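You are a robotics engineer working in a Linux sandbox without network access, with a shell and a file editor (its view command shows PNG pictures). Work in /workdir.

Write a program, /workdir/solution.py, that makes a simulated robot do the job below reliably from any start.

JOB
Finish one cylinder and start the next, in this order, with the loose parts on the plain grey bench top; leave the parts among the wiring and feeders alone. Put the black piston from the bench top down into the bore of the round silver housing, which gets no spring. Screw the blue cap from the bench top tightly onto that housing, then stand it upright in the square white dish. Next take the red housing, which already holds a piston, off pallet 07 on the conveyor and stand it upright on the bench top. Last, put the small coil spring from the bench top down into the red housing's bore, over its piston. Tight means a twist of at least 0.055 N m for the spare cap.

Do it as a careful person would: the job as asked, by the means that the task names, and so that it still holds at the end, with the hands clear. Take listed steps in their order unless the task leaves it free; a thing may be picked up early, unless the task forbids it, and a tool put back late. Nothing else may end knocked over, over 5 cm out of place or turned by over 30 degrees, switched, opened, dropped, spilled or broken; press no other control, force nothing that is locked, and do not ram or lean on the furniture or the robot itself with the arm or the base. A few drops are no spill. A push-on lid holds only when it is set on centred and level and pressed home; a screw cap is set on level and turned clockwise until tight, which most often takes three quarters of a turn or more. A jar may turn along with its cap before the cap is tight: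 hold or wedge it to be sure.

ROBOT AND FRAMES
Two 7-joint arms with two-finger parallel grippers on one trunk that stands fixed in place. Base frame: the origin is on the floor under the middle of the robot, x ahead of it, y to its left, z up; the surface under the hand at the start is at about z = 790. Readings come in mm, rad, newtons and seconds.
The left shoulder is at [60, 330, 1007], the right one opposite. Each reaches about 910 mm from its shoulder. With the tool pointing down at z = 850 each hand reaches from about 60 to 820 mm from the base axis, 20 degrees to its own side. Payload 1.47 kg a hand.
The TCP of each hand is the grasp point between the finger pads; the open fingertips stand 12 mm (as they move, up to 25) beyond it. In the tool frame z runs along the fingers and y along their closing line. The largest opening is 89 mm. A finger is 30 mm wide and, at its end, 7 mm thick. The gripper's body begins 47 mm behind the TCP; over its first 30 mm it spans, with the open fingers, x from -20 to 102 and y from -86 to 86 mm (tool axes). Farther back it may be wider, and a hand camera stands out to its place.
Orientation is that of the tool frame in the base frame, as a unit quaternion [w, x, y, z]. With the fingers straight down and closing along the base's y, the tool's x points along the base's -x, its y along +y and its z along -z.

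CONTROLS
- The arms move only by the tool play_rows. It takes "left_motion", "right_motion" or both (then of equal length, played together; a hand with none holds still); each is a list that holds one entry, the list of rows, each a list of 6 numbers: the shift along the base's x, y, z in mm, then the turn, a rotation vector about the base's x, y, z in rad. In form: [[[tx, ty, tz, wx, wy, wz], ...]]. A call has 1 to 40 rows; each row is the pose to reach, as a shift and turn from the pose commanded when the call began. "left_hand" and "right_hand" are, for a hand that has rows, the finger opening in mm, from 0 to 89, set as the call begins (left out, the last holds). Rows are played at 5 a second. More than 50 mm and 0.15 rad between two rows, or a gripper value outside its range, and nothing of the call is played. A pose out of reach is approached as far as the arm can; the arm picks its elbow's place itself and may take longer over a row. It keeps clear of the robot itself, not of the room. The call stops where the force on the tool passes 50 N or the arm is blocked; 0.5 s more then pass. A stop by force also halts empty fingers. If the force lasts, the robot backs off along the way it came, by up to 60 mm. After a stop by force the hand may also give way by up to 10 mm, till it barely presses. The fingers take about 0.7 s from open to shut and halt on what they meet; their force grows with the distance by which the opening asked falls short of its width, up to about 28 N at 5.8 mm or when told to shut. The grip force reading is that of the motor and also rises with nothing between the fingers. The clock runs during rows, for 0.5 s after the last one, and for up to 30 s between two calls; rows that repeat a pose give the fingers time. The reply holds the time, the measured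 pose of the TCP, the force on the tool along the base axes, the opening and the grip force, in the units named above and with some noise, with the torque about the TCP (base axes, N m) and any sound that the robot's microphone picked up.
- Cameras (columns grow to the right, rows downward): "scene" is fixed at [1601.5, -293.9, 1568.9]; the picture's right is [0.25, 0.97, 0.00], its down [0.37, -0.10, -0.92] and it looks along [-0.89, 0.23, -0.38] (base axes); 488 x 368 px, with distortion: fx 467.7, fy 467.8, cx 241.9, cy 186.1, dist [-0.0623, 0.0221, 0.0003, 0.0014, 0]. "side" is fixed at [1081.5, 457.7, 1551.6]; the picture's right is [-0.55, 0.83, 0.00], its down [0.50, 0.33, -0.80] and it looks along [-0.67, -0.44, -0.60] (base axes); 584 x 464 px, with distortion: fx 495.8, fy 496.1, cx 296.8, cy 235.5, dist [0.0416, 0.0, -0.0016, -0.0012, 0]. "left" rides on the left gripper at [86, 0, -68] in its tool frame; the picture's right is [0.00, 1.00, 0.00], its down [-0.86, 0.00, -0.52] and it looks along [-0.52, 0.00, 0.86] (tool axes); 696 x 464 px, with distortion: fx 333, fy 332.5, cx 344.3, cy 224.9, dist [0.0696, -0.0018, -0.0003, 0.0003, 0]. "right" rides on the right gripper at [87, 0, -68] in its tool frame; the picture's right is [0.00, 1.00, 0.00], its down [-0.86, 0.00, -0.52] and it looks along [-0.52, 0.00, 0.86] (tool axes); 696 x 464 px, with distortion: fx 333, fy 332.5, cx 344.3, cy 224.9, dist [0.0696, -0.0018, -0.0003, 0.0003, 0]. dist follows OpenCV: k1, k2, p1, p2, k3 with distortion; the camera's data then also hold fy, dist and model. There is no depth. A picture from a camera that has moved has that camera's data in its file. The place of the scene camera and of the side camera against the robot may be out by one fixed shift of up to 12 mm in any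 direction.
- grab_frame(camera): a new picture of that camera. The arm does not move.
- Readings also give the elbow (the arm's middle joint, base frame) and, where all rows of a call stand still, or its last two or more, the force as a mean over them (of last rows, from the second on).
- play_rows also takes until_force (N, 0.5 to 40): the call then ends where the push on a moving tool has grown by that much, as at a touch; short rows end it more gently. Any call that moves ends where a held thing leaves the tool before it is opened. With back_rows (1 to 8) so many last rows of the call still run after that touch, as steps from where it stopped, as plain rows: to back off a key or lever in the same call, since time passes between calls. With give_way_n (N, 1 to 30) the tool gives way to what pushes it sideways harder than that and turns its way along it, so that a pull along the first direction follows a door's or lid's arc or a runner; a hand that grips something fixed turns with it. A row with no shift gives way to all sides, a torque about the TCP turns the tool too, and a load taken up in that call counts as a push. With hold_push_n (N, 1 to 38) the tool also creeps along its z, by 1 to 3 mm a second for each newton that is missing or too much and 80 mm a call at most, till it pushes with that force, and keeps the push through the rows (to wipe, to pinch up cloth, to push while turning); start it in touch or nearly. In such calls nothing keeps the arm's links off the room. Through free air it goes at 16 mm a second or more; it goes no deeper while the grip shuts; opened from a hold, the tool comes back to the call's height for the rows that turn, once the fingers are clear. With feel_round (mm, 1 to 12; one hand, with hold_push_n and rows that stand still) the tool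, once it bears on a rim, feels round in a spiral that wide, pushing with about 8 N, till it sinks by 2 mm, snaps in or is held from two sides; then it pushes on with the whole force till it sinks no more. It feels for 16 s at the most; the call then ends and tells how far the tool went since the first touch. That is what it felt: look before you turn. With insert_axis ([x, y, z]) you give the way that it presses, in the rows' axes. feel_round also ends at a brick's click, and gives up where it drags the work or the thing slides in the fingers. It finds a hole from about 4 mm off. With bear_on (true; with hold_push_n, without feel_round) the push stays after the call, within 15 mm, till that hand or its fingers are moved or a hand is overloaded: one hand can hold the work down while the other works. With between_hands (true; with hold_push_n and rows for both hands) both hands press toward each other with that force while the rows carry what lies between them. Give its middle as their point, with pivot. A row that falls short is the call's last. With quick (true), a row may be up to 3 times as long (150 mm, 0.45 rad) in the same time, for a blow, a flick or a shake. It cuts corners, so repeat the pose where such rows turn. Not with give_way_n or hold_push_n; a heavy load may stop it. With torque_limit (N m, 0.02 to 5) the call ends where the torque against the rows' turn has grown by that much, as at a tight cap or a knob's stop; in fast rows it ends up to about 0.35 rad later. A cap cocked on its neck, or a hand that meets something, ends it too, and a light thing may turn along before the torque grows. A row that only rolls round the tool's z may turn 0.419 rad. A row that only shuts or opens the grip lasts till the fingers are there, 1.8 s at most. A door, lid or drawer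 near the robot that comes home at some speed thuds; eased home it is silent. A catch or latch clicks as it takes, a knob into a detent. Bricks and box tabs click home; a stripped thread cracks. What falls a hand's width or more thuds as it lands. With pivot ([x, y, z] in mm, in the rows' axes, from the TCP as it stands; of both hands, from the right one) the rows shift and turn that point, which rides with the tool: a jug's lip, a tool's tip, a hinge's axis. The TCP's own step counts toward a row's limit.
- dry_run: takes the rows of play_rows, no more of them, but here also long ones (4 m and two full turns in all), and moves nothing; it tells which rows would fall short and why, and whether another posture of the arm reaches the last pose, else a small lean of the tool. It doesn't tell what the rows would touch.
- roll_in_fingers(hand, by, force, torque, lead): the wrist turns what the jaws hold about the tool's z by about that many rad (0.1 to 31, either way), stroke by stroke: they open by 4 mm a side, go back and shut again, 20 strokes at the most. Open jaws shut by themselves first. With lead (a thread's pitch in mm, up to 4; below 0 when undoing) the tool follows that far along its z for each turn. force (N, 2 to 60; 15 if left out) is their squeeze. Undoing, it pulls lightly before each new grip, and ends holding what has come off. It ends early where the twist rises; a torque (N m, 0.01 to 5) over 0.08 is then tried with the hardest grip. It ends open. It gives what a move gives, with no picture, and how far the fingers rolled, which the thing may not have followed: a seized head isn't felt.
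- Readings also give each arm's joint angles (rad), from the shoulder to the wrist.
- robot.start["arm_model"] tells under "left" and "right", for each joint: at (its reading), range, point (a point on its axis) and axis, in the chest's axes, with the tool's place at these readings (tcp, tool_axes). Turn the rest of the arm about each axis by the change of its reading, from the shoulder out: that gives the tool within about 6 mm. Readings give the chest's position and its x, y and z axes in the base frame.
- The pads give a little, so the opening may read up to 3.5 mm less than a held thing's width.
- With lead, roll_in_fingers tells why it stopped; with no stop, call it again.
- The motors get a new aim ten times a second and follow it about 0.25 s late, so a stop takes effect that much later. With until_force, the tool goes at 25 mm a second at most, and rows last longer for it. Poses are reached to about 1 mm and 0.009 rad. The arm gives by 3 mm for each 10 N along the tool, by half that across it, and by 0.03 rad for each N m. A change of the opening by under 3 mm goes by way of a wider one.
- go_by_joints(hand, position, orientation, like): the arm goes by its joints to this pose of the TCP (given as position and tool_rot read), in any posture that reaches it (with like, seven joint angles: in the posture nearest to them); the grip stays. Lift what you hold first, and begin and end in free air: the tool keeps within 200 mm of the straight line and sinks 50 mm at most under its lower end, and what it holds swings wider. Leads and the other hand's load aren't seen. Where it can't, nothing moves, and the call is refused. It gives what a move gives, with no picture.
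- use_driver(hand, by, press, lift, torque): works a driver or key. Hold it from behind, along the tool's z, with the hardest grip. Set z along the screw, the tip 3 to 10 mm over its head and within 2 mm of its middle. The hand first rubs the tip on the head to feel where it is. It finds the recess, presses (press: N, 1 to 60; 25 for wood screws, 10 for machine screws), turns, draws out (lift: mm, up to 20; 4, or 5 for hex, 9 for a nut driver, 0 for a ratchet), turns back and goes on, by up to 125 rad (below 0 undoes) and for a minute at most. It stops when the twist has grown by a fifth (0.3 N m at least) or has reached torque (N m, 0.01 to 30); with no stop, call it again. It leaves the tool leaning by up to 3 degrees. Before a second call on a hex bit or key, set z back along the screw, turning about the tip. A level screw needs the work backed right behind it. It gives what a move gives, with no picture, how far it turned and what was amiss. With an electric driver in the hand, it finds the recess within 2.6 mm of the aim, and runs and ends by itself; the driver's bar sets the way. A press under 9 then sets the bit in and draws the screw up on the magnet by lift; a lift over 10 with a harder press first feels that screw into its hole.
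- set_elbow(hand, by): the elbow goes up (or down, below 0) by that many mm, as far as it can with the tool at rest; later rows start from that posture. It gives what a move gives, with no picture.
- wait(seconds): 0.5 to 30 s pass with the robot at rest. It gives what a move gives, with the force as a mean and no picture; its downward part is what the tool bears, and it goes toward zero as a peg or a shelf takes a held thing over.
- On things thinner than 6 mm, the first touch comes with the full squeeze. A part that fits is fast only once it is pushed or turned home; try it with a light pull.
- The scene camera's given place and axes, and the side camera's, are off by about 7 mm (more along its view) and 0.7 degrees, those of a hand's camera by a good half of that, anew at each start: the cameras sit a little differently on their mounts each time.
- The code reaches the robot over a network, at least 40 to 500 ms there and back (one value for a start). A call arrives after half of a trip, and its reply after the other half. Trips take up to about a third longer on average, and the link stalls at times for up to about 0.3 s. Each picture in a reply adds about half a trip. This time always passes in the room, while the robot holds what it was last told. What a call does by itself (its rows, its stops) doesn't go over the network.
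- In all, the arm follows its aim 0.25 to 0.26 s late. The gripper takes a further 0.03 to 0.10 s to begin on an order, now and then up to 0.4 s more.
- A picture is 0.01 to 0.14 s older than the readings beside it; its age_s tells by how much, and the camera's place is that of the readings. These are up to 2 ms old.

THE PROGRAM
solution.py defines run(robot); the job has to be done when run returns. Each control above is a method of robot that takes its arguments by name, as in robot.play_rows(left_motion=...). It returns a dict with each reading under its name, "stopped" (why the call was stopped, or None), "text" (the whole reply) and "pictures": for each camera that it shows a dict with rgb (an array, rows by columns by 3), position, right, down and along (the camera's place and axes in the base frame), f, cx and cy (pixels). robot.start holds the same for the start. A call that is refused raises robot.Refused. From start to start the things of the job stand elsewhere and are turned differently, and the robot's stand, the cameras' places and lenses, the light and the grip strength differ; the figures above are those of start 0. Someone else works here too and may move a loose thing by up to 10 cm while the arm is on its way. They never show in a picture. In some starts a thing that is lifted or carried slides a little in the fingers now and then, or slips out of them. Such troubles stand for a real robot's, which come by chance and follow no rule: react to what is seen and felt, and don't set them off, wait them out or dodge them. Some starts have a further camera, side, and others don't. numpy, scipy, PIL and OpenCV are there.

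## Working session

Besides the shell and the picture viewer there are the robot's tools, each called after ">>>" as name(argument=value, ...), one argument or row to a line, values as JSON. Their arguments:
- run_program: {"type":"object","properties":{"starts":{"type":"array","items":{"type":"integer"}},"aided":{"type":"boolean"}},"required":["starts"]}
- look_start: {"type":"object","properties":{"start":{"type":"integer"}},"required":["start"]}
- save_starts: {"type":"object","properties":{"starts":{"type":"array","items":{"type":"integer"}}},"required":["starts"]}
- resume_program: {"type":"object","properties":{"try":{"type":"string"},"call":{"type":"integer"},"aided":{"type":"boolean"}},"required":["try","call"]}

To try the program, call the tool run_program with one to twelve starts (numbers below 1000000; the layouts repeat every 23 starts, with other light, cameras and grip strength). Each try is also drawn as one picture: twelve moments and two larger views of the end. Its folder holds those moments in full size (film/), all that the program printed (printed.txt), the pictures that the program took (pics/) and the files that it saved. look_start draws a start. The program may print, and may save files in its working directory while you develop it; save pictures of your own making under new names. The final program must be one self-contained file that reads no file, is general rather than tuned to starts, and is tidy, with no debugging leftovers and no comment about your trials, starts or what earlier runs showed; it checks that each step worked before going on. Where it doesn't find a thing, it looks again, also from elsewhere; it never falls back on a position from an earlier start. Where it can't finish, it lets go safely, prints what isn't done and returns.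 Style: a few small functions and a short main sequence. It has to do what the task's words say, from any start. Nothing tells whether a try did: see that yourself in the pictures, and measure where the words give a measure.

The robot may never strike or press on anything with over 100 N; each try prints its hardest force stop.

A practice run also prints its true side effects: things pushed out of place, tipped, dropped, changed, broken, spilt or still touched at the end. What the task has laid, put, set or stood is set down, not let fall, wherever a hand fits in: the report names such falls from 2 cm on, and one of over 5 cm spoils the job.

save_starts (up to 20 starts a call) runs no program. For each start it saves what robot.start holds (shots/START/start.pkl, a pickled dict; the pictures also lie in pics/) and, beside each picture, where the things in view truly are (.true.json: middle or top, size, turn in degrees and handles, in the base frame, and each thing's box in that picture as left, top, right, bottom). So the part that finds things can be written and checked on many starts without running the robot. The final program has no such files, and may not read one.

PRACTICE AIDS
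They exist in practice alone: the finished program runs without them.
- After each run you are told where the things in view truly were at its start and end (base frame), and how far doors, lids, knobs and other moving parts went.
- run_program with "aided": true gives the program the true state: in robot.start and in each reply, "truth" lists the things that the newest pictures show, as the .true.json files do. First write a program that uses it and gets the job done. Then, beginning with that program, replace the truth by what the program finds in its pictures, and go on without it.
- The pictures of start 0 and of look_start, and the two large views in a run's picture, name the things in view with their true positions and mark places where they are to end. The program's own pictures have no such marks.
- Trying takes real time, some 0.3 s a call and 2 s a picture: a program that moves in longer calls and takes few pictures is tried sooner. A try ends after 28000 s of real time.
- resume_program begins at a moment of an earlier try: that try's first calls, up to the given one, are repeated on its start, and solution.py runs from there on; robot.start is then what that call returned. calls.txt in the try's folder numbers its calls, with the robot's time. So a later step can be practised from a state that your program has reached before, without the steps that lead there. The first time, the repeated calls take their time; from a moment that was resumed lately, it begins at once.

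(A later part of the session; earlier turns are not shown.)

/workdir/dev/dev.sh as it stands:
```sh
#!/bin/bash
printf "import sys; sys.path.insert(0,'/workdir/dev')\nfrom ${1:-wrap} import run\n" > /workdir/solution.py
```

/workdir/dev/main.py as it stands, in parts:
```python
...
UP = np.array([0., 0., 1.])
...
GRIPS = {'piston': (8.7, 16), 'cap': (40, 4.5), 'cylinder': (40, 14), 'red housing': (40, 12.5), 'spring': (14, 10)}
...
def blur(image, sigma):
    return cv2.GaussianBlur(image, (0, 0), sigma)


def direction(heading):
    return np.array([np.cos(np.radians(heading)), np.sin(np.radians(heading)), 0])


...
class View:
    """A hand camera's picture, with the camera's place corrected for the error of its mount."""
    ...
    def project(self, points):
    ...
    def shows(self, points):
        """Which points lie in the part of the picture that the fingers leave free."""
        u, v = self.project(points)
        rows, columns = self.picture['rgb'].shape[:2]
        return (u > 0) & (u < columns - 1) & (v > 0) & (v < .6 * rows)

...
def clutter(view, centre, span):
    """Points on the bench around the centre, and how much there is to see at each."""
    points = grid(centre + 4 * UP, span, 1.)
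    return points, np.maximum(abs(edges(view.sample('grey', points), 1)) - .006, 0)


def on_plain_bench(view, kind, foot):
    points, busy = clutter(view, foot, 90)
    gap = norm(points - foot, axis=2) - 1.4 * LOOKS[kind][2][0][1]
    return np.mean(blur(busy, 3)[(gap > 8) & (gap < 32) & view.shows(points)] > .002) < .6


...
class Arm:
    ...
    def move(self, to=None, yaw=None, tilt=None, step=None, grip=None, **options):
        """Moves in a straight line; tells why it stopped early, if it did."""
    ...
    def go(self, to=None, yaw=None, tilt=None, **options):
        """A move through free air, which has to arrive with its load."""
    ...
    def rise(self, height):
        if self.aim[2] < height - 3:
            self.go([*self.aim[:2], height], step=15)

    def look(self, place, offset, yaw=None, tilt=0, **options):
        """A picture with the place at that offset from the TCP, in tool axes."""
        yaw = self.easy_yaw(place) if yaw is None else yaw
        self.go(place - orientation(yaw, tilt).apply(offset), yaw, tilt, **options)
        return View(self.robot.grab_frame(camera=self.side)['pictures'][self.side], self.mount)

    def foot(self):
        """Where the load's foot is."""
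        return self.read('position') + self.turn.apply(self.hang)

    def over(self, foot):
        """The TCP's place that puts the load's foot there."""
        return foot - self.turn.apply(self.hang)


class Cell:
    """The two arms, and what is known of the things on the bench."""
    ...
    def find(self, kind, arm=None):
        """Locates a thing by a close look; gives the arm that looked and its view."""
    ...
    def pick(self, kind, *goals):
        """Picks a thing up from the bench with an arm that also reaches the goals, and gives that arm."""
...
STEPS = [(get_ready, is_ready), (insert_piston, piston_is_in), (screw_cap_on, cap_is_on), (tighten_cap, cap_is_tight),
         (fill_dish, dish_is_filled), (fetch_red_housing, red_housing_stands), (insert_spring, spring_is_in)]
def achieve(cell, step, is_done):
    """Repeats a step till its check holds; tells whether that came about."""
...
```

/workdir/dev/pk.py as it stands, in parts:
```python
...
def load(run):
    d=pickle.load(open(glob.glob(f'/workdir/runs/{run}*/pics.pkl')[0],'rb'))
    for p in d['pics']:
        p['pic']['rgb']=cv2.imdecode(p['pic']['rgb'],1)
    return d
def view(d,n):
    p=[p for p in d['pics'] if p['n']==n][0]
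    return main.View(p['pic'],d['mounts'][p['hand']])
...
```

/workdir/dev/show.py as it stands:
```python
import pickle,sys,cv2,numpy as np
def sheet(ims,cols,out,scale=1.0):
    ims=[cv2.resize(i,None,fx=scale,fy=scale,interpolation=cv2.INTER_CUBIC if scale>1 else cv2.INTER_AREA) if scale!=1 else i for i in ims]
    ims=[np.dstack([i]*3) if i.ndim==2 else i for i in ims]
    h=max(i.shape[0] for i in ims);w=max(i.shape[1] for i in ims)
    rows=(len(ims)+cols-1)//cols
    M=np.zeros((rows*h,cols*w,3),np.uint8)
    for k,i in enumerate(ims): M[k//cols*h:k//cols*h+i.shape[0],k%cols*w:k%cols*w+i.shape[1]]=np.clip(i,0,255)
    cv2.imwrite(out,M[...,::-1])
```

View /workdir/v/a.png

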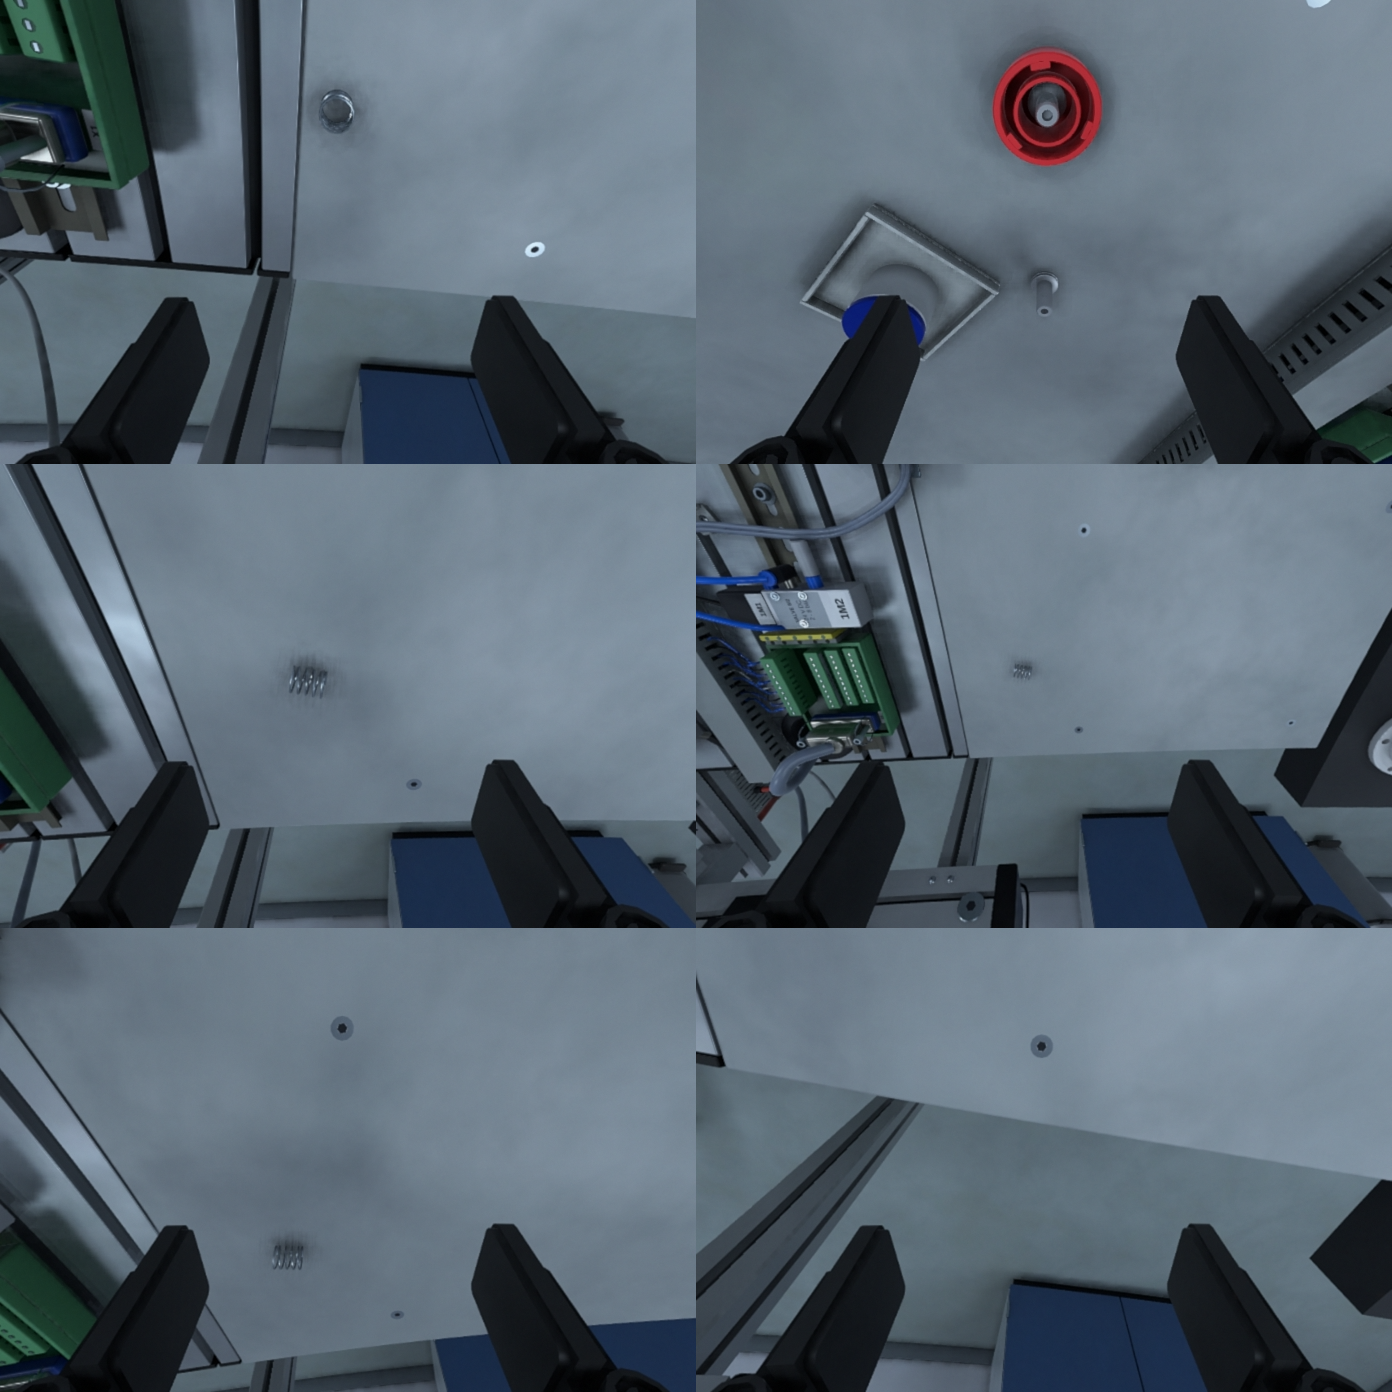

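```bash
cd /workdir && cat dev/slips.py; for n in 026 027 028 029 030 031 032 033; do python dev/slips.py $n 2>/dev/null | cut -c1-200; done | head -70; ls runs | cut -d_ -f1 | uniq -c | tr '\n' ' '
```

```text
import glob,re,sys,numpy as np
N={'piston':'large piston','cap':'spare cap','cylinder':'housing','red housing':'red','spring':'coil spring'}
for path in sorted(glob.glob(f'/workdir/runs/{sys.argv[1]}*/trace.txt')):
    g=None;last=None;lifts=0;o=[];L=open(path).read().split('\n')
    for i,l in enumerate(L):
        m=re.match(r'(\d+) ([\d.]+) [lr] \[(.*?)\].* g ([\d.]+)',l)
        if m:
            last=(float(m[2]),np.array(m[3].split(),float),int(m[1]),l)
            if "_hand': 0.0}" in l and float(m[4])>3: g=last;lifts+=1
        m=re.search(r'the (.*) slipped out',l)
        if m and g:
            d=last[1]-g[1];land='same'
            for k in L[i:]:
                if "_hand': 0.0}" in k: break
                q=re.search(r' '+N[m[1]]+r':\[(.*?)\]t(\w+)',k)
                if q: p=np.array(q[1].split(),float);land=f'{np.hypot(*(p[:2]-g[1][:2])):.0f} z{p[2]:.0f} tilt{q[2]}';break
            o.append(f'{m[1]} t{last[0]-g[0]:.1f} xy{np.hypot(*d[:2]):.0f}{"S" if "left the tool" in last[3] else ""} land {land}')
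    if o: print(path.split('/')[-2],lifts,'lifts:','; '.join(o))
026_start31 8 lifts: piston t4.2 xy117S land 50 z802 tilt0; cap t1.6 xy1S land 9 z794 tilt0; cylinder t2.4 xy0S land 12 z802 tilt0
027_start18 5 lifts: spring t1.3 xy0 land 16 z797 tilt90
032_start7 5 lifts: spring t5.8 xy67 land 219 z887 tilt36
033_start108 8 lifts: spring t4.3 xy156S land 191 z798 tilt0; spring t3.5 xy39S land 75 z797 tilt90
033_start109 6 lifts: spring t5.3 xy236 land 216 z798 tilt0
      1 003       1 004       1 005       1 006       1 007       1 008       1 009       1 010       1 011       1 012       1 013       1 014       1 015       3 016       7 017       1 018       1 019       1 020       6 021       1 022       8 023       4 024       1 025       7 026       1 027       1 028       2 029       1 030       2 031       2 032      12 033       1 034       1 035      12 036 
```

```bash
cd /workdir && cat dev/exp_lay.py; cat dev/ed.py; cat dev/pk.py; cat dev/ds.py; nproc
```

```text
import pickle,glob,numpy as np,main,wrap
from main import UP,norm,orientation
def lay(c,kind,extra):
    a,v=c.find(kind)
    c.grip(a,kind,c.places[kind],c.free_yaw(a,v,kind),22 if kind=='piston' else 0)
    spot=c.free_spot(a)
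    a.go(yaw=a.easy_yaw(spot,extra),tilt=-66)
    a.go(a.over(spot+50*UP));a.go(a.over(spot+(16 if kind=='spring' else 24)*UP),step=8)
    c.release(a);c.places[kind]=spot
    a.look(spot,(0,0,190),grip=89)
    main.print(f'laid {kind} {spot} -> {c.robot.T[wrap.NAMES[kind]]}')
def entry(robot):
    c=main.Cell(robot);main.get_ready(c);c.find('housing');c.places['cylinder']=c.places['housing']
    for kind,extra in (('piston',5),('spring',35),('spring',0)):
        try:
            lay(c,kind,extra)
            c.stand(c.pick(kind,c.middle))
        except main.Trouble as t:
            main.print(f'{t}');c.empty_hands()
        c.find(kind)
        main.print(f'stood {kind} {c.robot.T[wrap.NAMES[kind]]}')
def run(robot): wrap.run(robot,entry)
class Ed:
    def __init__(e,path='/workdir/dev/main.py'): e.path=path;e.s=open(path).read()
    def rep(e,a,b):
        assert e.s.count(a)==1,(e.s.count(a),a)
        e.s=e.s.replace(a,b)
    def between(e,a,b,new):
        i=e.s.index(a);j=e.s.index(b,i) if b else len(e.s)
        e.s=e.s[:i]+new+e.s[j:]
    def save(e): open(e.path,'w').write(e.s)
import pickle,cv2,sys,glob,numpy as np
sys.path.insert(0,'/workdir/dev')
import main
from show import sheet
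np.set_printoptions(precision=2,suppress=True,linewidth=200)
def load(run):
    d=pickle.load(open(glob.glob(f'/workdir/runs/{run}*/pics.pkl')[0],'rb'))
    for p in d['pics']:
        p['pic']['rgb']=cv2.imdecode(p['pic']['rgb'],1)
    return d
def view(d,n):
    p=[p for p in d['pics'] if p['n']==n][0]
    return main.View(p['pic'],d['mounts'][p['hand']])
if __name__=='__main__':
    d=load(sys.argv[1]);sheet([view(d,int(n)).picture['rgb'] for n in sys.argv[2:]],2,'/workdir/v/a.png')
"""close looks from the logged runs: (run, n, kind, score, foot, truth dict)"""
from pk import *
import re
def looks(pattern):
    for path in sorted(glob.glob(f'/workdir/runs/{pattern}/trace.txt')):
        run=path.split('/')[-2];d=load(run);n=None;out={}
        for l in open(path):
            if ' PIC ' in l: n=int(l.split()[0])
            m=re.match(r'\s+match (.*?) (-?\d\.\d\d) \[(.*?)\]',l)
            if m: out[n,m[1]]=(float(m[2]),np.array(m[3].split(),float))
        for (n,k),(s,f) in out.items():
            T=[p for p in d['pics'] if p['n']==n][0]['truth'] or []
            near=[t['name'] for t in T if 'centre' in t and np.linalg.norm(np.array(t['centre'][:2])-f[:2])<6]
            yield run,n,k,s,f,near,(lambda d=d,n=n: view(d,n))
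def crop(v,p,half,res):
    u,w=v.project(main.grid(np.array(p,float),round(half/res),res))
    return cv2.remap(v.picture['rgb'],u,w,cv2.INTER_CUBIC)
def st(i):
    i=i.astype(float);a,b=np.percentile(i,[.5,99.5]);return np.clip((i-a)/(b-a)*255,0,255)
2
```

```bash
cd /workdir && cat > dev/exp_drop.py <<'E'
"""drops a thing beside its target's centre, and takes pictures"""
import os,numpy as np,main,wrap
from main import UP,norm,direction
def drop(c,kind,target,off,ang):
    a=c.pick(kind,c.places[target]);c.find(target,a);p=c.places[target]
    a.go(a.over(np.r_[p[:2],c.bench+44]+off*direction(a.yaw+ang)))
    a.move(grip=main.GRIPS[kind][0]+8);a.move();a.load=None;c.places[kind]=a.foot();a.rise(c.bench+85)
    main.print('DROPPED',c.robot.n)
    a.look(p,(55,0,85),grip=89);n=c.robot.n
    a.look(p,(-30,0,100))
    t=c.robot.T[wrap.NAMES[kind]]
    main.print(f'drop {kind} off {off:.0f} ang {ang} pic {n}: rel {(t[0]-p).round(0)} tilt {t[1]}')
def counter():
    f='/workdir/dev/count.txt'
    for k in range(100):
        try: os.mkdir(f'/workdir/dev/cnt/{k}');return k
        except FileExistsError: pass
def entry(robot):
    k=counter();c=main.Cell(robot)
    for s in main.STEPS[:2]: main.achieve(c,*s)
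    try: drop(c,'cap','housing',6+3.5*k,50*k)
    except main.Trouble as t: main.print(f'{t}')
    c.places['cylinder']=c.places['housing']
    main.achieve(c,*main.STEPS[5]);c.find('spring')
    drop(c,'spring','red housing',3+3*k,50*k)
def run(robot): wrap.run(robot,entry)
E
rm -rf dev/cnt; mkdir dev/cnt; cp solution.py dev/solution_v4.py; dev/dev.sh exp_drop
```

```text
(no output)
```

>>> run_program(
  starts=[0,1,2,3,4,8,9,10],
  aided=true,
)

```text
start 0: the program ran to its end; ended at 279 s after 150 calls; force stops 0; side effects: none; picture: runs/037_start0/film.png
truly, at the start (base frame, mm): large piston middle [317.0, 163.0, 802.0], turned 114.0 degrees; housing silver top [302.0, 235.0, 793.0], turned 154.0 degrees; large-bore housing middle [302.0, 235.0, 802.0], turned 76.0 degrees; weighing dish top [261.0, -31.0, 793.0], turned 107.0 degrees; large-bore housing middle [692.0, 363.0, 973.0], turned -100.0 degrees; assembly bench top top [380.0, -400.0, 790.0], turned -90.0 degrees; coil spring middle [384.0, 103.0, 798.0], turned 62.0 degrees; housing red top [692.0, 363.0, 964.0], turned -90.0 degrees; near limit switch middle [550.0, 398.0, 939.0], slid to -0.0 (shut 0.0, open 4.0)
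truly, at the end (base frame, mm): large piston middle [302.0, 235.0, 805.0], turned 138.0 degrees; housing silver top [303.0, 235.0, 793.0], turned 153.0 degrees; large-bore housing middle [303.0, 235.0, 802.0], turned 75.0 degrees; weighing dish top [261.0, -31.0, 793.0], turned 107.0 degrees; large-bore housing middle [392.0, -25.0, 802.0], turned 169.0 degrees; assembly bench top top [380.0, -400.0, 790.0], turned -90.0 degrees; coil spring middle [420.0, -59.0, 798.0], turned -165.0 degrees; housing red top [392.0, -25.0, 793.0], turned 179.0 degrees; small piston middle [392.0, -25.0, 805.0], turned 179.0 degrees; small piston middle [364.0, -120.0, 802.0], turned -90.0 degrees; weighing dish middle [261.0, -31.0, 795.0], turned 107.0 degrees; spare cap middle [307.0, 232.0, 819.0], turned -128.0 degrees; near limit switch middle [550.0, 398.0, 939.0], slid to -0.0 (shut 0.0, open 4.0); stray cap middle [726.0, -69.0, 794.0], turned -90.0 degrees
truly, parts that move: near limit switch slides from 0 (shut) to 4 (open) mm: -0 at the start, -0 to -0 on the way, -0 at the end; gauge plunger slides from 0 (shut) to 55 (open) mm: -0 at the start, -0 to -0 on the way, -0 at the end; spring slide slides from 0 (shut) to 80 (open) mm: 0 at the start, 0 to 0 on the way, 0 at the end; conveyor clamp knob turns from 0 (shut) to 180 (open) degrees: 0 at the start, 0 to 0 on the way, 0 at the end; clamp link slides from -5 (shut) to 5 (open) mm: 0 at the start, 0 to 0 on the way, 0 at the end; plate clamp knob turns from 0 (shut) to 180 (open) degrees: 0 at the start, 0 to 0 on the way, 0 at the end
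drop cap off 6 ang 0 pic 95: rel [ 4. -4. 29.] tilt 3
drop spring off 3 ang 0 pic 148: rel [ 28. -35.   8.] tilt 180

start 1: the program crashed; ended at 213 s after 135 calls; force stops 0; side effects: none; picture: runs/037_start1/film.png
truly, at the start (base frame, mm): large piston middle [462.0, 229.0, 802.0], turned 8.0 degrees; housing silver top [585.0, 139.0, 793.0], turned -46.0 degrees; large-bore housing middle [585.0, 139.0, 802.0], turned -124.0 degrees; weighing dish top [606.0, -42.0, 793.0], turned -167.0 degrees; large-bore housing middle [792.0, 413.0, 973.0], turned -100.0 degrees; assembly bench top top [480.0, -350.0, 790.0], turned -90.0 degrees; coil spring middle [556.0, 269.0, 798.0], turned -44.0 degrees; housing red top [792.0, 413.0, 964.0], turned -90.0 degrees; small piston middle [465.0, -70.0, 802.0], turned -90.0 degrees; spare cap middle [450.0, 30.0, 794.0], turned -90.0 degrees
truly, at the end (base frame, mm): large piston middle [585.0, 138.0, 805.0], turned 3.0 degrees; housing silver top [585.0, 139.0, 793.0], turned -46.0 degrees; large-bore housing middle [585.0, 139.0, 802.0], turned -124.0 degrees; weighing dish top [606.0, -42.0, 793.0], turned -167.0 degrees; large-bore housing middle [391.0, -15.0, 802.0], turned 166.0 degrees; assembly bench top top [480.0, -350.0, 790.0], turned -90.0 degrees; coil spring middle [556.0, 269.0, 798.0], turned -44.0 degrees; housing red top [391.0, -15.0, 793.0], turned 176.0 degrees; spare cap middle [605.0, 71.0, 794.0], turned 40.0 degrees; weighing dish middle [606.0, -42.0, 795.0], turned -167.0 degrees; small piston middle [465.0, -70.0, 802.0], turned -90.0 degrees; small piston middle [390.0, -15.0, 805.0], turned 176.0 degrees; stray cap middle [826.0, -19.0, 794.0],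 turned -90.0 degrees; spring slide middle [963.0, -164.0, 820.0], slid to 0.0 (shut 0.0, open 80.0)
truly, parts that move: gauge plunger slides from 0 (shut) to 55 (open) mm: -0 at the start, -0 to -0 on the way, -0 at the end; conveyor clamp knob turns from 0 (shut) to 180 (open) degrees: 0 at the start, 0 to 0 on the way, 0 at the end; clamp link slides from -5 (shut) to 5 (open) mm: 0 at the start, 0 to 0 on the way, 0 at the end; plate clamp knob turns from 0 (shut) to 180 (open) degrees: 0 at the start, 0 to 0 on the way, 0 at the end; near limit switch slides from 0 (shut) to 4 (open) mm: -0 at the start, -0 to -0 on the way, -0 at the end; spring slide slides from 0 (shut) to 80 (open) mm: 0 at the start, 0 to 0 on the way, 0 at the end
drop cap off 20 ang 200 pic 90: rel [ 20. -68.   4.] tilt 180
Traceback (most recent call last):
  File "/workdir/dev/exp_drop.py", line 26, in run
    def run(robot): wrap.run(robot,entry)
                    ~~~~~~~~^^^^^^^^^^^^^
  File "/workdir/dev/wrap.py", line 57, in run
    try: (entry or main.run)(spy)
         ~~~~~~~~~~~~~~~~~~~^^^^^
  File "/workdir/dev/exp_drop.py", line 25, in entry
    drop(c,'spring','red housing',3+3*k,50*k)
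    ~~~~^^^^^^^^^^^^^^^^^^^^^^^^^^^^^^^^^^^^^
  File "/workdir/dev/exp_drop.py", line 5, in drop
    a=c.pick(kind,c.places[target]);c.find(target,a);p=c.places[target]
  File "/workdir/dev/main.py", line 576, in pick
    self.grip(arm, kind, self.places[kind], self.free_yaw(arm, view, kind))
    ~~~~~~~~~^^^^^^^^^^^^^^^^^^^^^^^^^^^^^^^^^^^^^^^^^^^^^^^^^^^^^^^^^^^^^^
  File "/workdir/dev/main.py", line 561, in grip
    raise Trouble(f'the fingers missed the {kind}')
main.Trouble: the fingers missed the spring

start 2: the program ran to its end; ended at 263 s after 165 calls; force stops 0; side effects: none; picture: runs/037_start2/film.png
truly, at the start (base frame, mm): large piston middle [306.0, 52.0, 802.0], turned -51.0 degrees; housing silver top [517.0, 85.0, 793.0], turned -172.0 degrees; large-bore housing middle [517.0, 85.0, 802.0], turned 110.0 degrees; weighing dish top [365.0, -178.0, 793.0], turned 30.0 degrees; large-bore housing middle [742.0, 363.0, 973.0], turned -100.0 degrees; assembly bench top top [430.0, -400.0, 790.0], turned -90.0 degrees; coil spring middle [447.0, -34.0, 798.0], turned -142.0 degrees; housing red top [742.0, 363.0, 964.0], turned -90.0 degrees; weighing dish middle [365.0, -178.0, 795.0], turned 30.0 degrees; small piston middle [460.0, -197.0, 802.0], turned -90.0 degrees; spare cap middle [400.0, -20.0, 794.0], turned -90.0 degrees; near limit switch middle [600.0, 398.0, 939.0], slid to -0.0 (shut 0.0, open 4.0)
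truly, at the end (base frame, mm): large piston middle [514.0, 138.0, 805.0], turned -20.0 degrees; housing silver top [514.0, 138.0, 793.0], turned -176.0 degrees; large-bore housing middle [514.0, 138.0, 802.0], turned 106.0 degrees; weighing dish top [365.0, -178.0, 793.0], turned 30.0 degrees; large-bore housing middle [362.0, -12.0, 802.0], turned 169.0 degrees; assembly bench top top [430.0, -400.0, 790.0], turned -90.0 degrees; coil spring middle [496.0, -24.0, 797.0], turned 94.0 degrees; housing red top [362.0, -12.0, 793.0], turned 179.0 degrees; small piston middle [363.0, -12.0, 805.0], turned 179.0 degrees; weighing dish middle [365.0, -178.0, 795.0], turned 30.0 degrees; spare cap middle [479.0, 186.0, 794.0], turned 91.0 degrees; small piston middle [460.0, -197.0, 802.0], turned -90.0 degrees; near limit switch middle [600.0, 398.0, 939.0], slid to -0.0 (shut 0.0, open 4.0); stray cap middle [776.0, -69.0, 794.0], turned -90.0 degrees
truly, parts that move: near limit switch slides from 0 (shut) to 4 (open) mm: -0 at the start, -0 to -0 on the way, -0 at the end; gauge plunger slides from 0 (shut) to 55 (open) mm: -0 at the start, -0 to -0 on the way, -0 at the end; spring slide slides from 0 (shut) to 80 (open) mm: 0 at the start, 0 to 0 on the way, 0 at the end; conveyor clamp knob turns from 0 (shut) to 180 (open) degrees: 0 at the start, 0 to 0 on the way, 0 at the end; clamp link slides from -5 (shut) to 5 (open) mm: 0 at the start, 0 to 0 on the way, 0 at the end; plate clamp knob turns from 0 (shut) to 180 (open) degrees: 0 at the start, 0 to 0 on the way, 0 at the end
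drop cap off 10 ang 50 pic 101: rel [-35.  48.   4.] tilt 180
drop spring off 6 ang 50 pic 163: rel [134. -12.   7.] tilt 90

start 3: the program crashed; ended at 231 s after 136 calls; force stops 0; side effects: none; picture: runs/037_start3/film.png
truly, at the start (base frame, mm): large piston middle [429.0, 152.0, 802.0], turned 16.0 degrees; housing silver top [611.0, -22.0, 793.0], turned 31.0 degrees; large-bore housing middle [611.0, -22.0, 802.0], turned -47.0 degrees; weighing dish top [465.0, -343.0, 793.0], turned -77.0 degrees; large-bore housing middle [792.0, 363.0, 973.0], turned -100.0 degrees; assembly bench top top [480.0, -400.0, 790.0], turned -90.0 degrees; coil spring middle [337.0, -57.0, 798.0], turned -123.0 degrees; housing red top [792.0, 363.0, 964.0], turned -90.0 degrees; small piston middle [510.0, -241.0, 802.0], turned -90.0 degrees; spare cap middle [450.0, -20.0, 794.0], turned -90.0 degrees; weighing dish middle [465.0, -343.0, 795.0], turned -77.0 degrees
truly, at the end (base frame, mm): large piston middle [611.0, -22.0, 805.0], turned -7.0 degrees; housing silver top [611.0, -22.0, 793.0], turned 31.0 degrees; large-bore housing middle [611.0, -22.0, 802.0], turned -47.0 degrees; weighing dish top [465.0, -343.0, 793.0], turned -77.0 degrees; large-bore housing middle [425.0, -15.0, 802.0], turned 168.0 degrees; assembly bench top top [480.0, -400.0, 790.0], turned -90.0 degrees; coil spring middle [381.0, 30.0, 798.0], turned -127.0 degrees; housing red top [425.0, -15.0, 793.0], turned 178.0 degrees; small piston middle [425.0, -15.0, 805.0], turned 178.0 degrees; spare cap middle [548.0, -55.0, 794.0], turned -115.0 degrees; small piston middle [510.0, -241.0, 802.0], turned -90.0 degrees; weighing dish middle [465.0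, -343.0, 795.0], turned -77.0 degrees
truly, parts that move: spring slide slides from 0 (shut) to 80 (open) mm: 0 at the start, 0 to 0 on the way, 0 at the end; conveyor clamp knob turns from 0 (shut) to 180 (open) degrees: 0 at the start, 0 to 0 on the way, 0 at the end; clamp link slides from -5 (shut) to 5 (open) mm: 0 at the start, 0 to 0 on the way, 0 at the end; plate clamp knob turns from 0 (shut) to 180 (open) degrees: 0 at the start, 0 to 0 on the way, 0 at the end; near limit switch slides from 0 (shut) to 4 (open) mm: -0 at the start, -0 to -0 on the way, -0 at the end
the cap slipped out of the fingers
Traceback (most recent call last):
  File "/workdir/dev/exp_drop.py", line 26, in run
    def run(robot): wrap.run(robot,entry)
                    ~~~~~~~~^^^^^^^^^^^^^
  File "/workdir/dev/wrap.py", line 57, in run
    try: (entry or main.run)(spy)
         ~~~~~~~~~~~~~~~~~~~^^^^^
  File "/workdir/dev/exp_drop.py", line 25, in entry
    drop(c,'spring','red housing',3+3*k,50*k)
    ~~~~^^^^^^^^^^^^^^^^^^^^^^^^^^^^^^^^^^^^^
  File "/workdir/dev/exp_drop.py", line 5, in drop
    a=c.pick(kind,c.places[target]);c.find(target,a);p=c.places[target]
  File "/workdir/dev/main.py", line 576, in pick
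    self.grip(arm, kind, self.places[kind], self.free_yaw(arm, view, kind))
    ~~~~~~~~~^^^^^^^^^^^^^^^^^^^^^^^^^^^^^^^^^^^^^^^^^^^^^^^^^^^^^^^^^^^^^^
  File "/workdir/dev/main.py", line 561, in grip
    raise Trouble(f'the fingers missed the {kind}')
main.Trouble: the fingers missed the spring

start 4: the program ran to its end; ended at 254 s after 167 calls; force stops 0; side effects: none; picture: runs/037_start4/film.png
truly, at the start (base frame, mm): large piston middle [238.0, 186.0, 802.0], turned 43.0 degrees; housing silver top [309.0, 120.0, 793.0], turned -72.0 degrees; large-bore housing middle [309.0, 120.0, 802.0], turned -150.0 degrees; weighing dish top [228.0, -92.0, 793.0], turned -31.0 degrees; large-bore housing middle [692.0, 413.0, 973.0], turned -100.0 degrees; assembly bench top top [380.0, -350.0, 790.0], turned -90.0 degrees; coil spring middle [396.0, 77.0, 798.0], turned -93.0 degrees; housing red top [692.0, 413.0, 964.0], turned -90.0 degrees; small piston middle [345.0, -70.0, 802.0], turned -90.0 degrees; spare cap middle [350.0, 30.0, 794.0], turned -90.0 degrees; weighing dish middle [228.0, -92.0, 795.0], turned -31.0 degrees
truly, at the end (base frame, mm): large piston middle [309.0, 120.0, 805.0], turned 23.0 degrees; housing silver top [309.0, 120.0, 793.0], turned -72.0 degrees; large-bore housing middle [309.0, 120.0, 802.0], turned -150.0 degrees; weighing dish top [228.0, -92.0, 793.0], turned -31.0 degrees; large-bore housing middle [423.0, -17.0, 802.0], turned 165.0 degrees; assembly bench top top [380.0, -350.0, 790.0], turned -90.0 degrees; coil spring middle [489.0, -41.0, 797.0], turned 89.0 degrees; housing red top [423.0, -17.0, 793.0], turned 175.0 degrees; small piston middle [423.0, -17.0, 805.0], turned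 175.0 degrees; small piston middle [345.0, -70.0, 802.0], turned -90.0 degrees; spare cap middle [299.0, 96.0, 808.0], turned -88.0 degrees; weighing dish middle [228.0, -92.0, 795.0], turned -31.0 degrees; stray cap middle [726.0, -19.0, 794.0], turned -90.0 degrees; gauge plunger middle [660.0, -500.0, 952.0], slid to -0.0 (shut 0.0, open 55.0)
truly, parts that move: near limit switch slides from 0 (shut) to 4 (open) mm: -0 at the start, -0 to -0 on the way, -0 at the end; gauge plunger slides from 0 (shut) to 55 (open) mm: -0 at the start, -0 to -0 on the way, -0 at the end; spring slide slides from 0 (shut) to 80 (open) mm: 0 at the start, 0 to 0 on the way, 0 at the end; conveyor clamp knob turns from 0 (shut) to 180 (open) degrees: 0 at the start, 0 to 0 on the way, 0 at the end; clamp link slides from -5 (shut) to 5 (open) mm: 0 at the start, 0 to 0 on the way, 0 at the end; plate clamp knob turns from 0 (shut) to 180 (open) degrees: 0 at the start, 0 to 0 on the way, 0 at the end
drop cap off 27 ang 300 pic 97: rel [ -9. -24.  18.] tilt 64
drop spring off 21 ang 300 pic 165: rel [ 65. -24.   7.] tilt 90

start 8: the program ran to its end; ended at 252 s after 162 calls; force stops 0; side effects: none; picture: runs/037_start8/film.png
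truly, at the start (base frame, mm): large piston middle [249.0, 62.0, 802.0], turned -63.0 degrees; housing silver top [297.0, -184.0, 793.0], turned 68.0 degrees; large-bore housing middle [297.0, -184.0, 802.0], turned -10.0 degrees; weighing dish top [564.0, -354.0, 793.0], turned -103.0 degrees; large-bore housing middle [742.0, 313.0, 973.0], turned -100.0 degrees; assembly bench top top [430.0, -450.0, 790.0], turned -90.0 degrees; coil spring middle [302.0, -131.0, 798.0], turned 94.0 degrees; housing red top [742.0, 313.0, 964.0], turned -90.0 degrees; spare cap middle [400.0, -70.0, 794.0], turned -90.0 degrees
truly, at the end (base frame, mm): large piston middle [297.0, -184.0, 805.0], turned -41.0 degrees; housing silver top [298.0, -184.0, 793.0], turned 69.0 degrees; large-bore housing middle [298.0, -184.0, 802.0], turned -9.0 degrees; weighing dish top [564.0, -354.0, 793.0], turned -103.0 degrees; large-bore housing middle [410.0, -16.0, 802.0], turned 173.0 degrees; assembly bench top top [430.0, -450.0, 790.0], turned -90.0 degrees; coil spring middle [431.0, 10.0, 798.0], turned 33.0 degrees; housing red top [410.0, -16.0, 793.0], turned -177.0 degrees; small piston middle [410.0, -16.0, 805.0], turned -177.0 degrees; spare cap middle [320.0, -168.0, 807.0], turned -45.0 degrees; small piston middle [460.0, -247.0, 802.0], turned -90.0 degrees; weighing dish middle [564.0, -354.0, 795.0], turned -103.0 degrees; stray cap middle [776.0, -119.0, 794.0], turned -90.0 degrees
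truly, parts that move: gauge plunger slides from 0 (shut) to 55 (open) mm: -0 at the start, -0 to -0 on the way, -0 at the end; spring slide slides from 0 (shut) to 80 (open) mm: 0 at the start, 0 to 0 on the way, 0 at the end; conveyor clamp knob turns from 0 (shut) to 180 (open) degrees: 0 at the start, 0 to 0 on the way, 0 at the end; clamp link slides from -5 (shut) to 5 (open) mm: 0 at the start, 0 to 0 on the way, 0 at the end; plate clamp knob turns from 0 (shut) to 180 (open) degrees: 0 at the start, 0 to 0 on the way, 0 at the end; near limit switch slides from 0 (shut) to 4 (open) mm: -0 at the start, -0 to -0 on the way, -0 at the end
drop cap off 30 ang 350 pic 104: rel [22. 16. 17.] tilt 60
drop spring off 24 ang 350 pic 160: rel [21. 27.  8.] tilt 0

start 9: the program ran to its end; ended at 228 s after 152 calls; force stops 0; side effects: none; picture: runs/037_start9/film.png
truly, at the start (base frame, mm): large piston middle [330.0, -188.0, 802.0], turned 145.0 degrees; housing silver top [551.0, 74.0, 793.0], turned -90.0 degrees; large-bore housing middle [551.0, 74.0, 802.0], turned -168.0 degrees; weighing dish top [358.0, -93.0, 793.0], turned -105.0 degrees; large-bore housing middle [792.0, 413.0, 973.0], turned -100.0 degrees; assembly bench top top [480.0, -350.0, 790.0], turned -90.0 degrees; coil spring middle [603.0, 24.0, 798.0], turned 8.0 degrees; housing red top [792.0, 413.0, 964.0], turned -90.0 degrees
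truly, at the end (base frame, mm): large piston middle [550.0, 75.0, 805.0], turned -176.0 degrees; housing silver top [551.0, 74.0, 793.0], turned -90.0 degrees; large-bore housing middle [551.0, 74.0, 802.0], turned -168.0 degrees; weighing dish top [358.0, -93.0, 793.0], turned -105.0 degrees; large-bore housing middle [472.0, -8.0, 802.0], turned 165.0 degrees; assembly bench top top [480.0, -350.0, 790.0], turned -90.0 degrees; coil spring middle [486.0, -19.0, 823.0], turned -52.0 degrees; housing red top [472.0, -8.0, 793.0], turned 175.0 degrees; small piston middle [472.0, -8.0, 805.0], turned 175.0 degrees; weighing dish middle [358.0, -93.0, 795.0], turned -105.0 degrees; spare cap middle [572.0, 63.0, 808.0], turned -54.0 degrees; small piston middle [510.0, -187.0, 802.0], turned -90.0 degrees; stray cap middle [826.0, -19.0, 794.0], turned -90.0 degrees
truly, parts that move: near limit switch slides from 0 (shut) to 4 (open) mm: -0 at the start, -0 to -0 on the way, -0 at the end; gauge plunger slides from 0 (shut) to 55 (open) mm: -0 at the start, -0 to -0 on the way, -0 at the end; conveyor clamp knob turns from 0 (shut) to 180 (open) degrees: 0 at the start, 0 to 0 on the way, 0 at the end; clamp link slides from -5 (shut) to 5 (open) mm: 0 at the start, 0 to 0 on the way, 0 at the end; plate clamp knob turns from 0 (shut) to 180 (open) degrees: 0 at the start, 0 to 0 on the way, 0 at the end; spring slide slides from 0 (shut) to 80 (open) mm: 0 at the start, 0 to 0 on the way, 0 at the end
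drop cap off 24 ang 250 pic 97: rel [ 21. -11.  18.] tilt 66
drop spring off 18 ang 250 pic 150: rel [ 14. -11.  33.] tilt 0

start 10: the program ran to its end; ended at 269 s after 156 calls; force stops 0; side effects: none; picture: runs/037_start10/film.png
truly, at the start (base frame, mm): large piston middle [384.0, 154.0, 802.0], turned 65.0 degrees; housing silver top [448.0, 42.0, 793.0], turned -169.0 degrees; large-bore housing middle [448.0, 42.0, 802.0], turned 113.0 degrees; weighing dish top [566.0, 81.0, 793.0], turned 11.0 degrees; large-bore housing middle [742.0, 363.0, 973.0], turned -100.0 degrees; assembly bench top top [430.0, -400.0, 790.0], turned -90.0 degrees; coil spring middle [454.0, 188.0, 798.0], turned -41.0 degrees; housing red top [742.0, 363.0, 964.0], turned -90.0 degrees; spare cap middle [400.0, -20.0, 794.0], turned -90.0 degrees; small piston middle [460.0, -37.0, 802.0], turned -90.0 degrees
truly, at the end (base frame, mm): large piston middle [448.0, 42.0, 805.0], turned 4.0 degrees; housing silver top [448.0, 42.0, 793.0], turned -169.0 degrees; large-bore housing middle [448.0, 42.0, 802.0], turned 113.0 degrees; weighing dish top [566.0, 81.0, 793.0], turned 11.0 degrees; large-bore housing middle [336.0, -32.0, 802.0], turned 169.0 degrees; assembly bench top top [430.0, -400.0, 790.0], turned -90.0 degrees; coil spring middle [298.0, -45.0, 797.0], turned -76.0 degrees; housing red top [336.0, -32.0, 793.0], turned 179.0 degrees; small piston middle [337.0, -32.0, 805.0], turned 179.0 degrees; spare cap middle [405.0, 2.0, 794.0], turned -63.0 degrees; small piston middle [460.0, -37.0, 802.0], turned -90.0 degrees; weighing dish middle [566.0, 81.0, 795.0], turned 11.0 degrees
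truly, parts that move: gauge plunger slides from 0 (shut) to 55 (open) mm: -0 at the start, -0 to -0 on the way, -0 at the end; spring slide slides from 0 (shut) to 80 (open) mm: 0 at the start, 0 to 0 on the way, 0 at the end; conveyor clamp knob turns from 0 (shut) to 180 (open) degrees: 0 at the start, 0 to 0 on the way, 0 at the end; clamp link slides from -5 (shut) to 5 (open) mm: 0 at the start, 0 to 0 on the way, 0 at the end; plate clamp knob turns from 0 (shut) to 180 (open) degrees: 0 at the start, 0 to 0 on the way, 0 at the end; near limit switch slides from 0 (shut) to 4 (open) mm: -0 at the start, -0 to -0 on the way, -0 at the end
drop cap off 16 ang 150 pic 101: rel [-42. -40.   4.] tilt 180
drop spring off 12 ang 150 pic 154: rel [-38. -13.   7.] tilt 90
```

```bash
cd /workdir && tail -22 runs/037_start1/trace.txt | cut -c1-200; echo; tail -12 runs/037_start3/trace.txt | cut -c1-200; grep -h -n DROPPED runs/037*/trace.txt | tr '\n' ' '
```

```text
   match red housing 0.99 [390.58 -15.36 790.02] err [-0.42 -0.36]
120 196.7 l [554.6 116.5 876.7] F [ 0.8 -0.6 -0.2] Tz -0.01 g 52.8 q7 -1.014 [ 2.8 -0.5 -2.2  1.9 -0.5  1. ]   
121 PIC 32 left 
>>> identify spring 0.45 [549.59  59.33   0.  ] None
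122 198.4 l [542.3  41.2 979.5] F [-0.5  0.2 -0.5] Tz 0.0 g 52.8 q7 -0.88 [ 2.8 -0.5 -2.1  1.6 -0.5  1.3]   
123 PIC 33 left 
124 200.9 l [610.7 126.4 874.5] F [ 0.6  0.1 -0.2] Tz 0.02 g 52.8 q7 -0.937 [ 2.8 -0.7 -2.2  1.6 -0.6  1.1]   
125 PIC 34 left 
>>> identify spring 0.82 [605.42  69.23   0.  ] None
   match spring 0.99 [605.42  69.23 790.02] err [  49.42 -199.77]
126 202.1 l [611.5 124.3 874.8] F [0.  0.2 0.3] Tz 0.0 g 52.8 q7 -0.934 [ 2.8 -0.7 -2.2  1.6 -0.6  1.1]   
127 PIC 35 left 
>>> identify spring 0.82 [605.44  69.31   0.  ] None
   match spring 0.99 [605.44  69.31 790.02] err [  49.44 -199.69]
128 203.4 l [607.3  69.8 875.3] F [ 0.5 -0.1 -0.7] Tz -0.02 g 29.4 q7 -0.845 [ 2.9 -0.8 -2.2  1.5 -0.7  1.2] {'left_hand': 30.0}  
129 204.2 l [606.6  69.3 850.9] F [ 0.9 -0.2  0. ] Tz 0.03 g 29.4 q7 -0.827 [ 2.9 -0.8 -2.2  1.6 -0.7  1.1]   
130 205.1 l [605.4  69.7 849. ] F [-0.3 -0.4 -1.1] Tz 0.02 g 29.4 q7 -0.824 [ 2.9 -0.8 -2.2  1.6 -0.7  1.1]   
131 209.1 l [605.5  68.9 824.2] F [ 0.2  0.3 -0.1] Tz 0.01 g 29.4 q7 -0.805 [ 2.9 -0.8 -2.2  1.6 -0.7  1.1] {'until_force': 5}  
132 209.9 l [605.6  68.8 824.5] F [ 0.7  0.2 -0.2] Tz 0.01 g 29.4 q7 -0.805 [ 2.9 -0.8 -2.2  1.6 -0.7  1.1]   
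133 210.8 l [604.4  68.9 825.3] F [ 1.3 -0.1  0.6] Tz 0.0 g 29.4 q7 -0.803 [ 2.9 -0.8 -2.2  1.6 -0.7  1.1]   
134 211.6 l [605.7  68.9 825.4] F [-0.1  0.1  0.1] Tz -0.04 g 29.4 q7 -0.805 [ 2.9 -0.8 -2.2  1.6 -0.7  1.1]   
135 212.8 l [605.6  69.3 825.2] F [-0.3 -0.9  0.4] Tz 0.01 g 0.0 q7 -0.805 [ 2.9 -0.8 -2.2  1.6 -0.7  1.1] {'left_hand': 0.0}  

   match spring 0.99 [336.82 -57.72 789.92] err [-0.18 -0.72]
128 220.3 l [366.5 -10.9 876. ] F [-0.6 -0.2 -0.2] Tz 0.02 g 88.6 q7 -1.407 [ 1.5  0.1 -0.7  2.2  0.1  0.8]   
129 PIC 30 left 
>>> identify spring 0.84 [336.89 -57.71   0.  ] None
   match spring 0.99 [336.89 -57.71 789.92] err [-0.11 -0.71]
130 222.2 l [334.7 -55.6 875.9] F [-0.1  0.4  0.1] Tz 0.03 g 29.6 q7 -1.316 [ 1.6  0.2 -0.6  2.2  0.1  0.9] {'left_hand': 30.0}  
131 223.0 l [336.5 -55.3 849.6] F [0.2 0.1 0.8] Tz -0.04 g 29.6 q7 -1.374 [ 1.6  0.2 -0.7  2.2  0.2  0.8]   
132 223.8 l [336.2 -57.  849.7] F [-0.2 -0.9  0. ] Tz 0.01 g 29.6 q7 -1.372 [ 1.6  0.2 -0.7  2.2  0.2  0.8]   
133 224.6 l [336.6 -58.  848.5] F [-0.1 -0.4  0. ] Tz 0.0 g 29.6 q7 -1.375 [ 1.6  0.2 -0.7  2.2  0.2  0.8]   
134 228.7 l [337.6 -58.3 825. ] F [0.7 1.1 0.1] Tz 0.0 g 29.6 q7 -1.414 [ 1.6  0.3 -0.6  2.2  0.3  0.7] {'until_force': 5}  
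135 229.7 l [337.5 -58.3 825.2] F [-0.5  0.4  0.6] Tz -0.01 g 29.6 q7 -1.414 [ 1.6  0.3 -0.6  2.2  0.3  0.7]   
136 230.9 l [337.5 -58.3 825.2] F [-0.4  0.4  0.5] Tz -0.01 g 0.0 q7 -1.414 [ 1.6  0.3 -0.6  2.2  0.3  0.7] {'left_hand': 0.0}  
117:>>> DROPPED 93 184:>>> DROPPED 146 112:>>> DROPPED 88 124:>>> DROPPED 99 191:>>> DROPPED 152 124:>>> DROPPED 99 203:>>> DROPPED 161 119:>>> DROPPED 95 206:>>> DROPPED 163 126:>>> DROPPED 102 197:>>> DROPPED 158 120:>>> DROPPED 95 187:>>> DROPPED 148 
```

```bash
cd /workdir && cat > dev/t1.py <<'E'
from pk import *
ims=[]
for run,n in (('037_start0',95),('037_start1',92),('037_start10',103),('037_start4',97),('037_start8',104),('037_start9',99)):
    d=load(run+'/');ims.append(view(d,n).picture['rgb'][:330])
sheet(ims,2,'/workdir/v/a.png')
E
sed -i "s#glob.glob(f'/workdir/runs/{run}\*/pics.pkl')#glob.glob(f'/workdir/runs/{run}pics.pkl' if run.endswith('/') else f'/workdir/runs/{run}*/pics.pkl')#" dev/pk.py; cd dev && python t1.py
```

```text
(no output)
```

View /workdir/v/a.png

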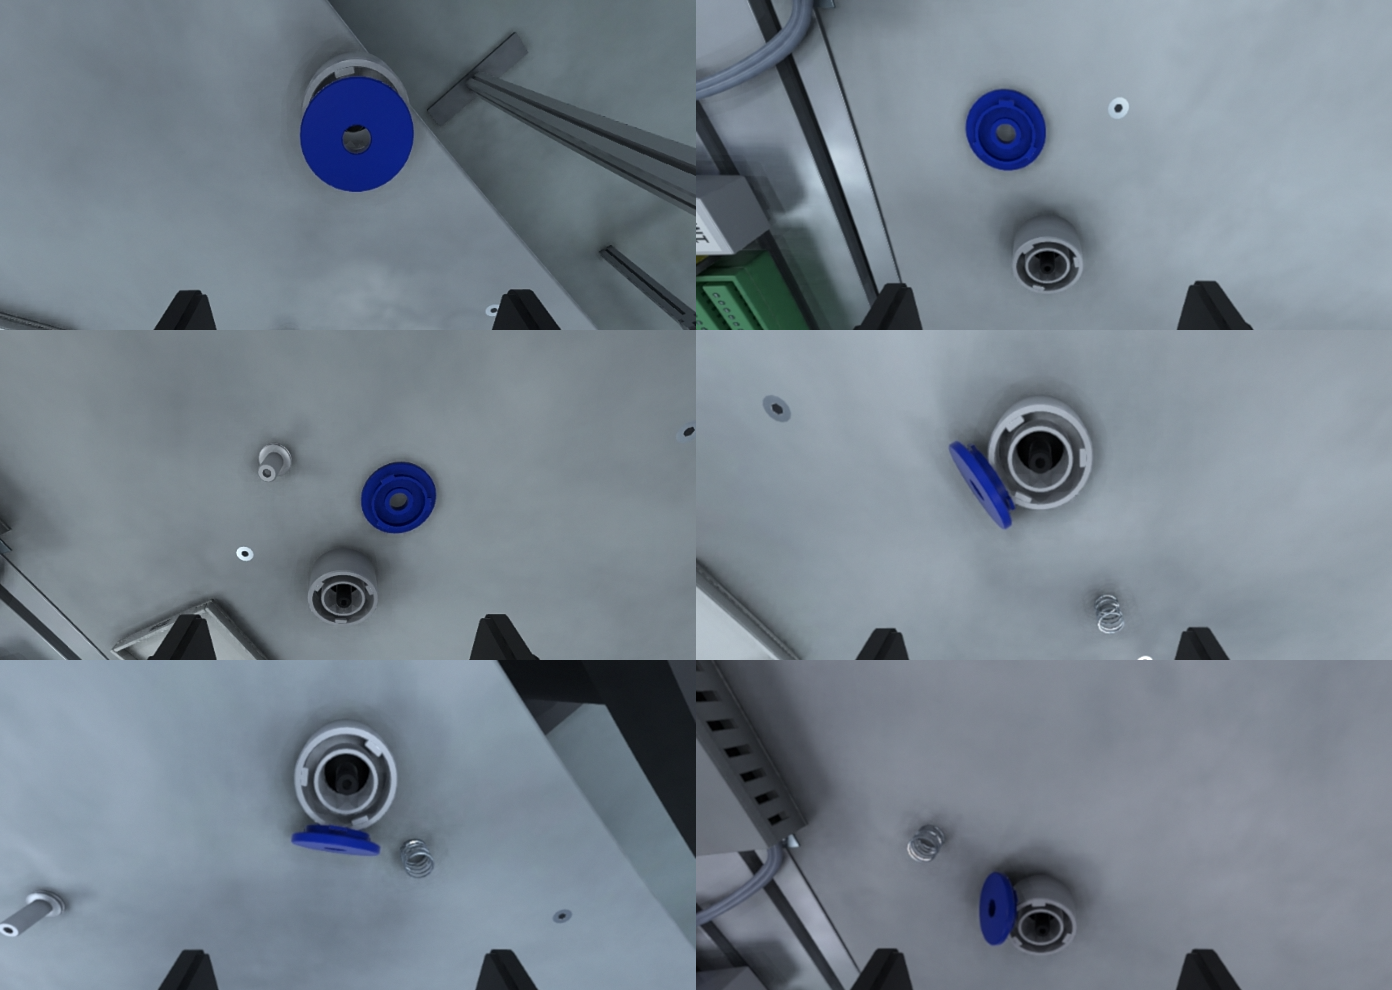

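```bash
cd /workdir/dev && cat > t2.py <<'E'
from pk import *
import json,time
from main import *
from PIL import Image
def specks(views,height,k=2,thr=.001):
    found=[]
    for view in views:
        points,busy=clutter(view,np.r_[view.eye[:2],height],300)
        level=blur(busy,4)-k*blur(busy,12)
        peaks=(level==cv2.dilate(level,np.ones((25,25))))&(level>thr)&view.shows(points)
        found+=[(l,p) for l,p in zip(level[peaks],points[peaks]) if on_plain_bench(view,'spring',p)]
    return found
def fromdisk(run,n):
    j=json.load(open(f'/workdir/runs/{run}/pics/{n}.json'));j={k:np.array(v) if isinstance(v,list) else v for k,v in j.items()}
    j['rgb']=np.array(Image.open(f'/workdir/runs/{run}/pics/{n}.png').convert('RGB'));return View(j,np.zeros(6))
if __name__=='__main__':
    ims=[]
    for n in ['274_left','293_left','295_left','298_left','300_left','302_left']:
        v=fromdisk('036_start201',n);t=time.time();f=specks([v],790);im=v.picture['rgb'].copy()
        for l,p in f:
            u,w=v.project(p);cv2.circle(im,(int(u),int(w)),14,(255,0,0),1);cv2.putText(im,f'{l*1000:.1f}',(int(u)+14,int(w)),0,.45,(255,255,0),1)
        print(n,round(time.time()-t,2),len(f),[(round(l*1000,1),round(norm(p[:2]-[558,183]))) for l,p in f if norm(p[:2]-[558,183])<25]);ims.append(im[:300])
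    sheet(ims,2,'/workdir/v/a.png')
E
python t2.py
```

```text
274_left 0.29 8 [(np.float32(13.5), 10)]
293_left 0.2 14 []
295_left 0.12 7 []
298_left 0.12 5 []
300_left 0.16 10 [(np.float32(9.3), 9)]
302_left 0.11 6 [(np.float32(15.5), 4)]
```

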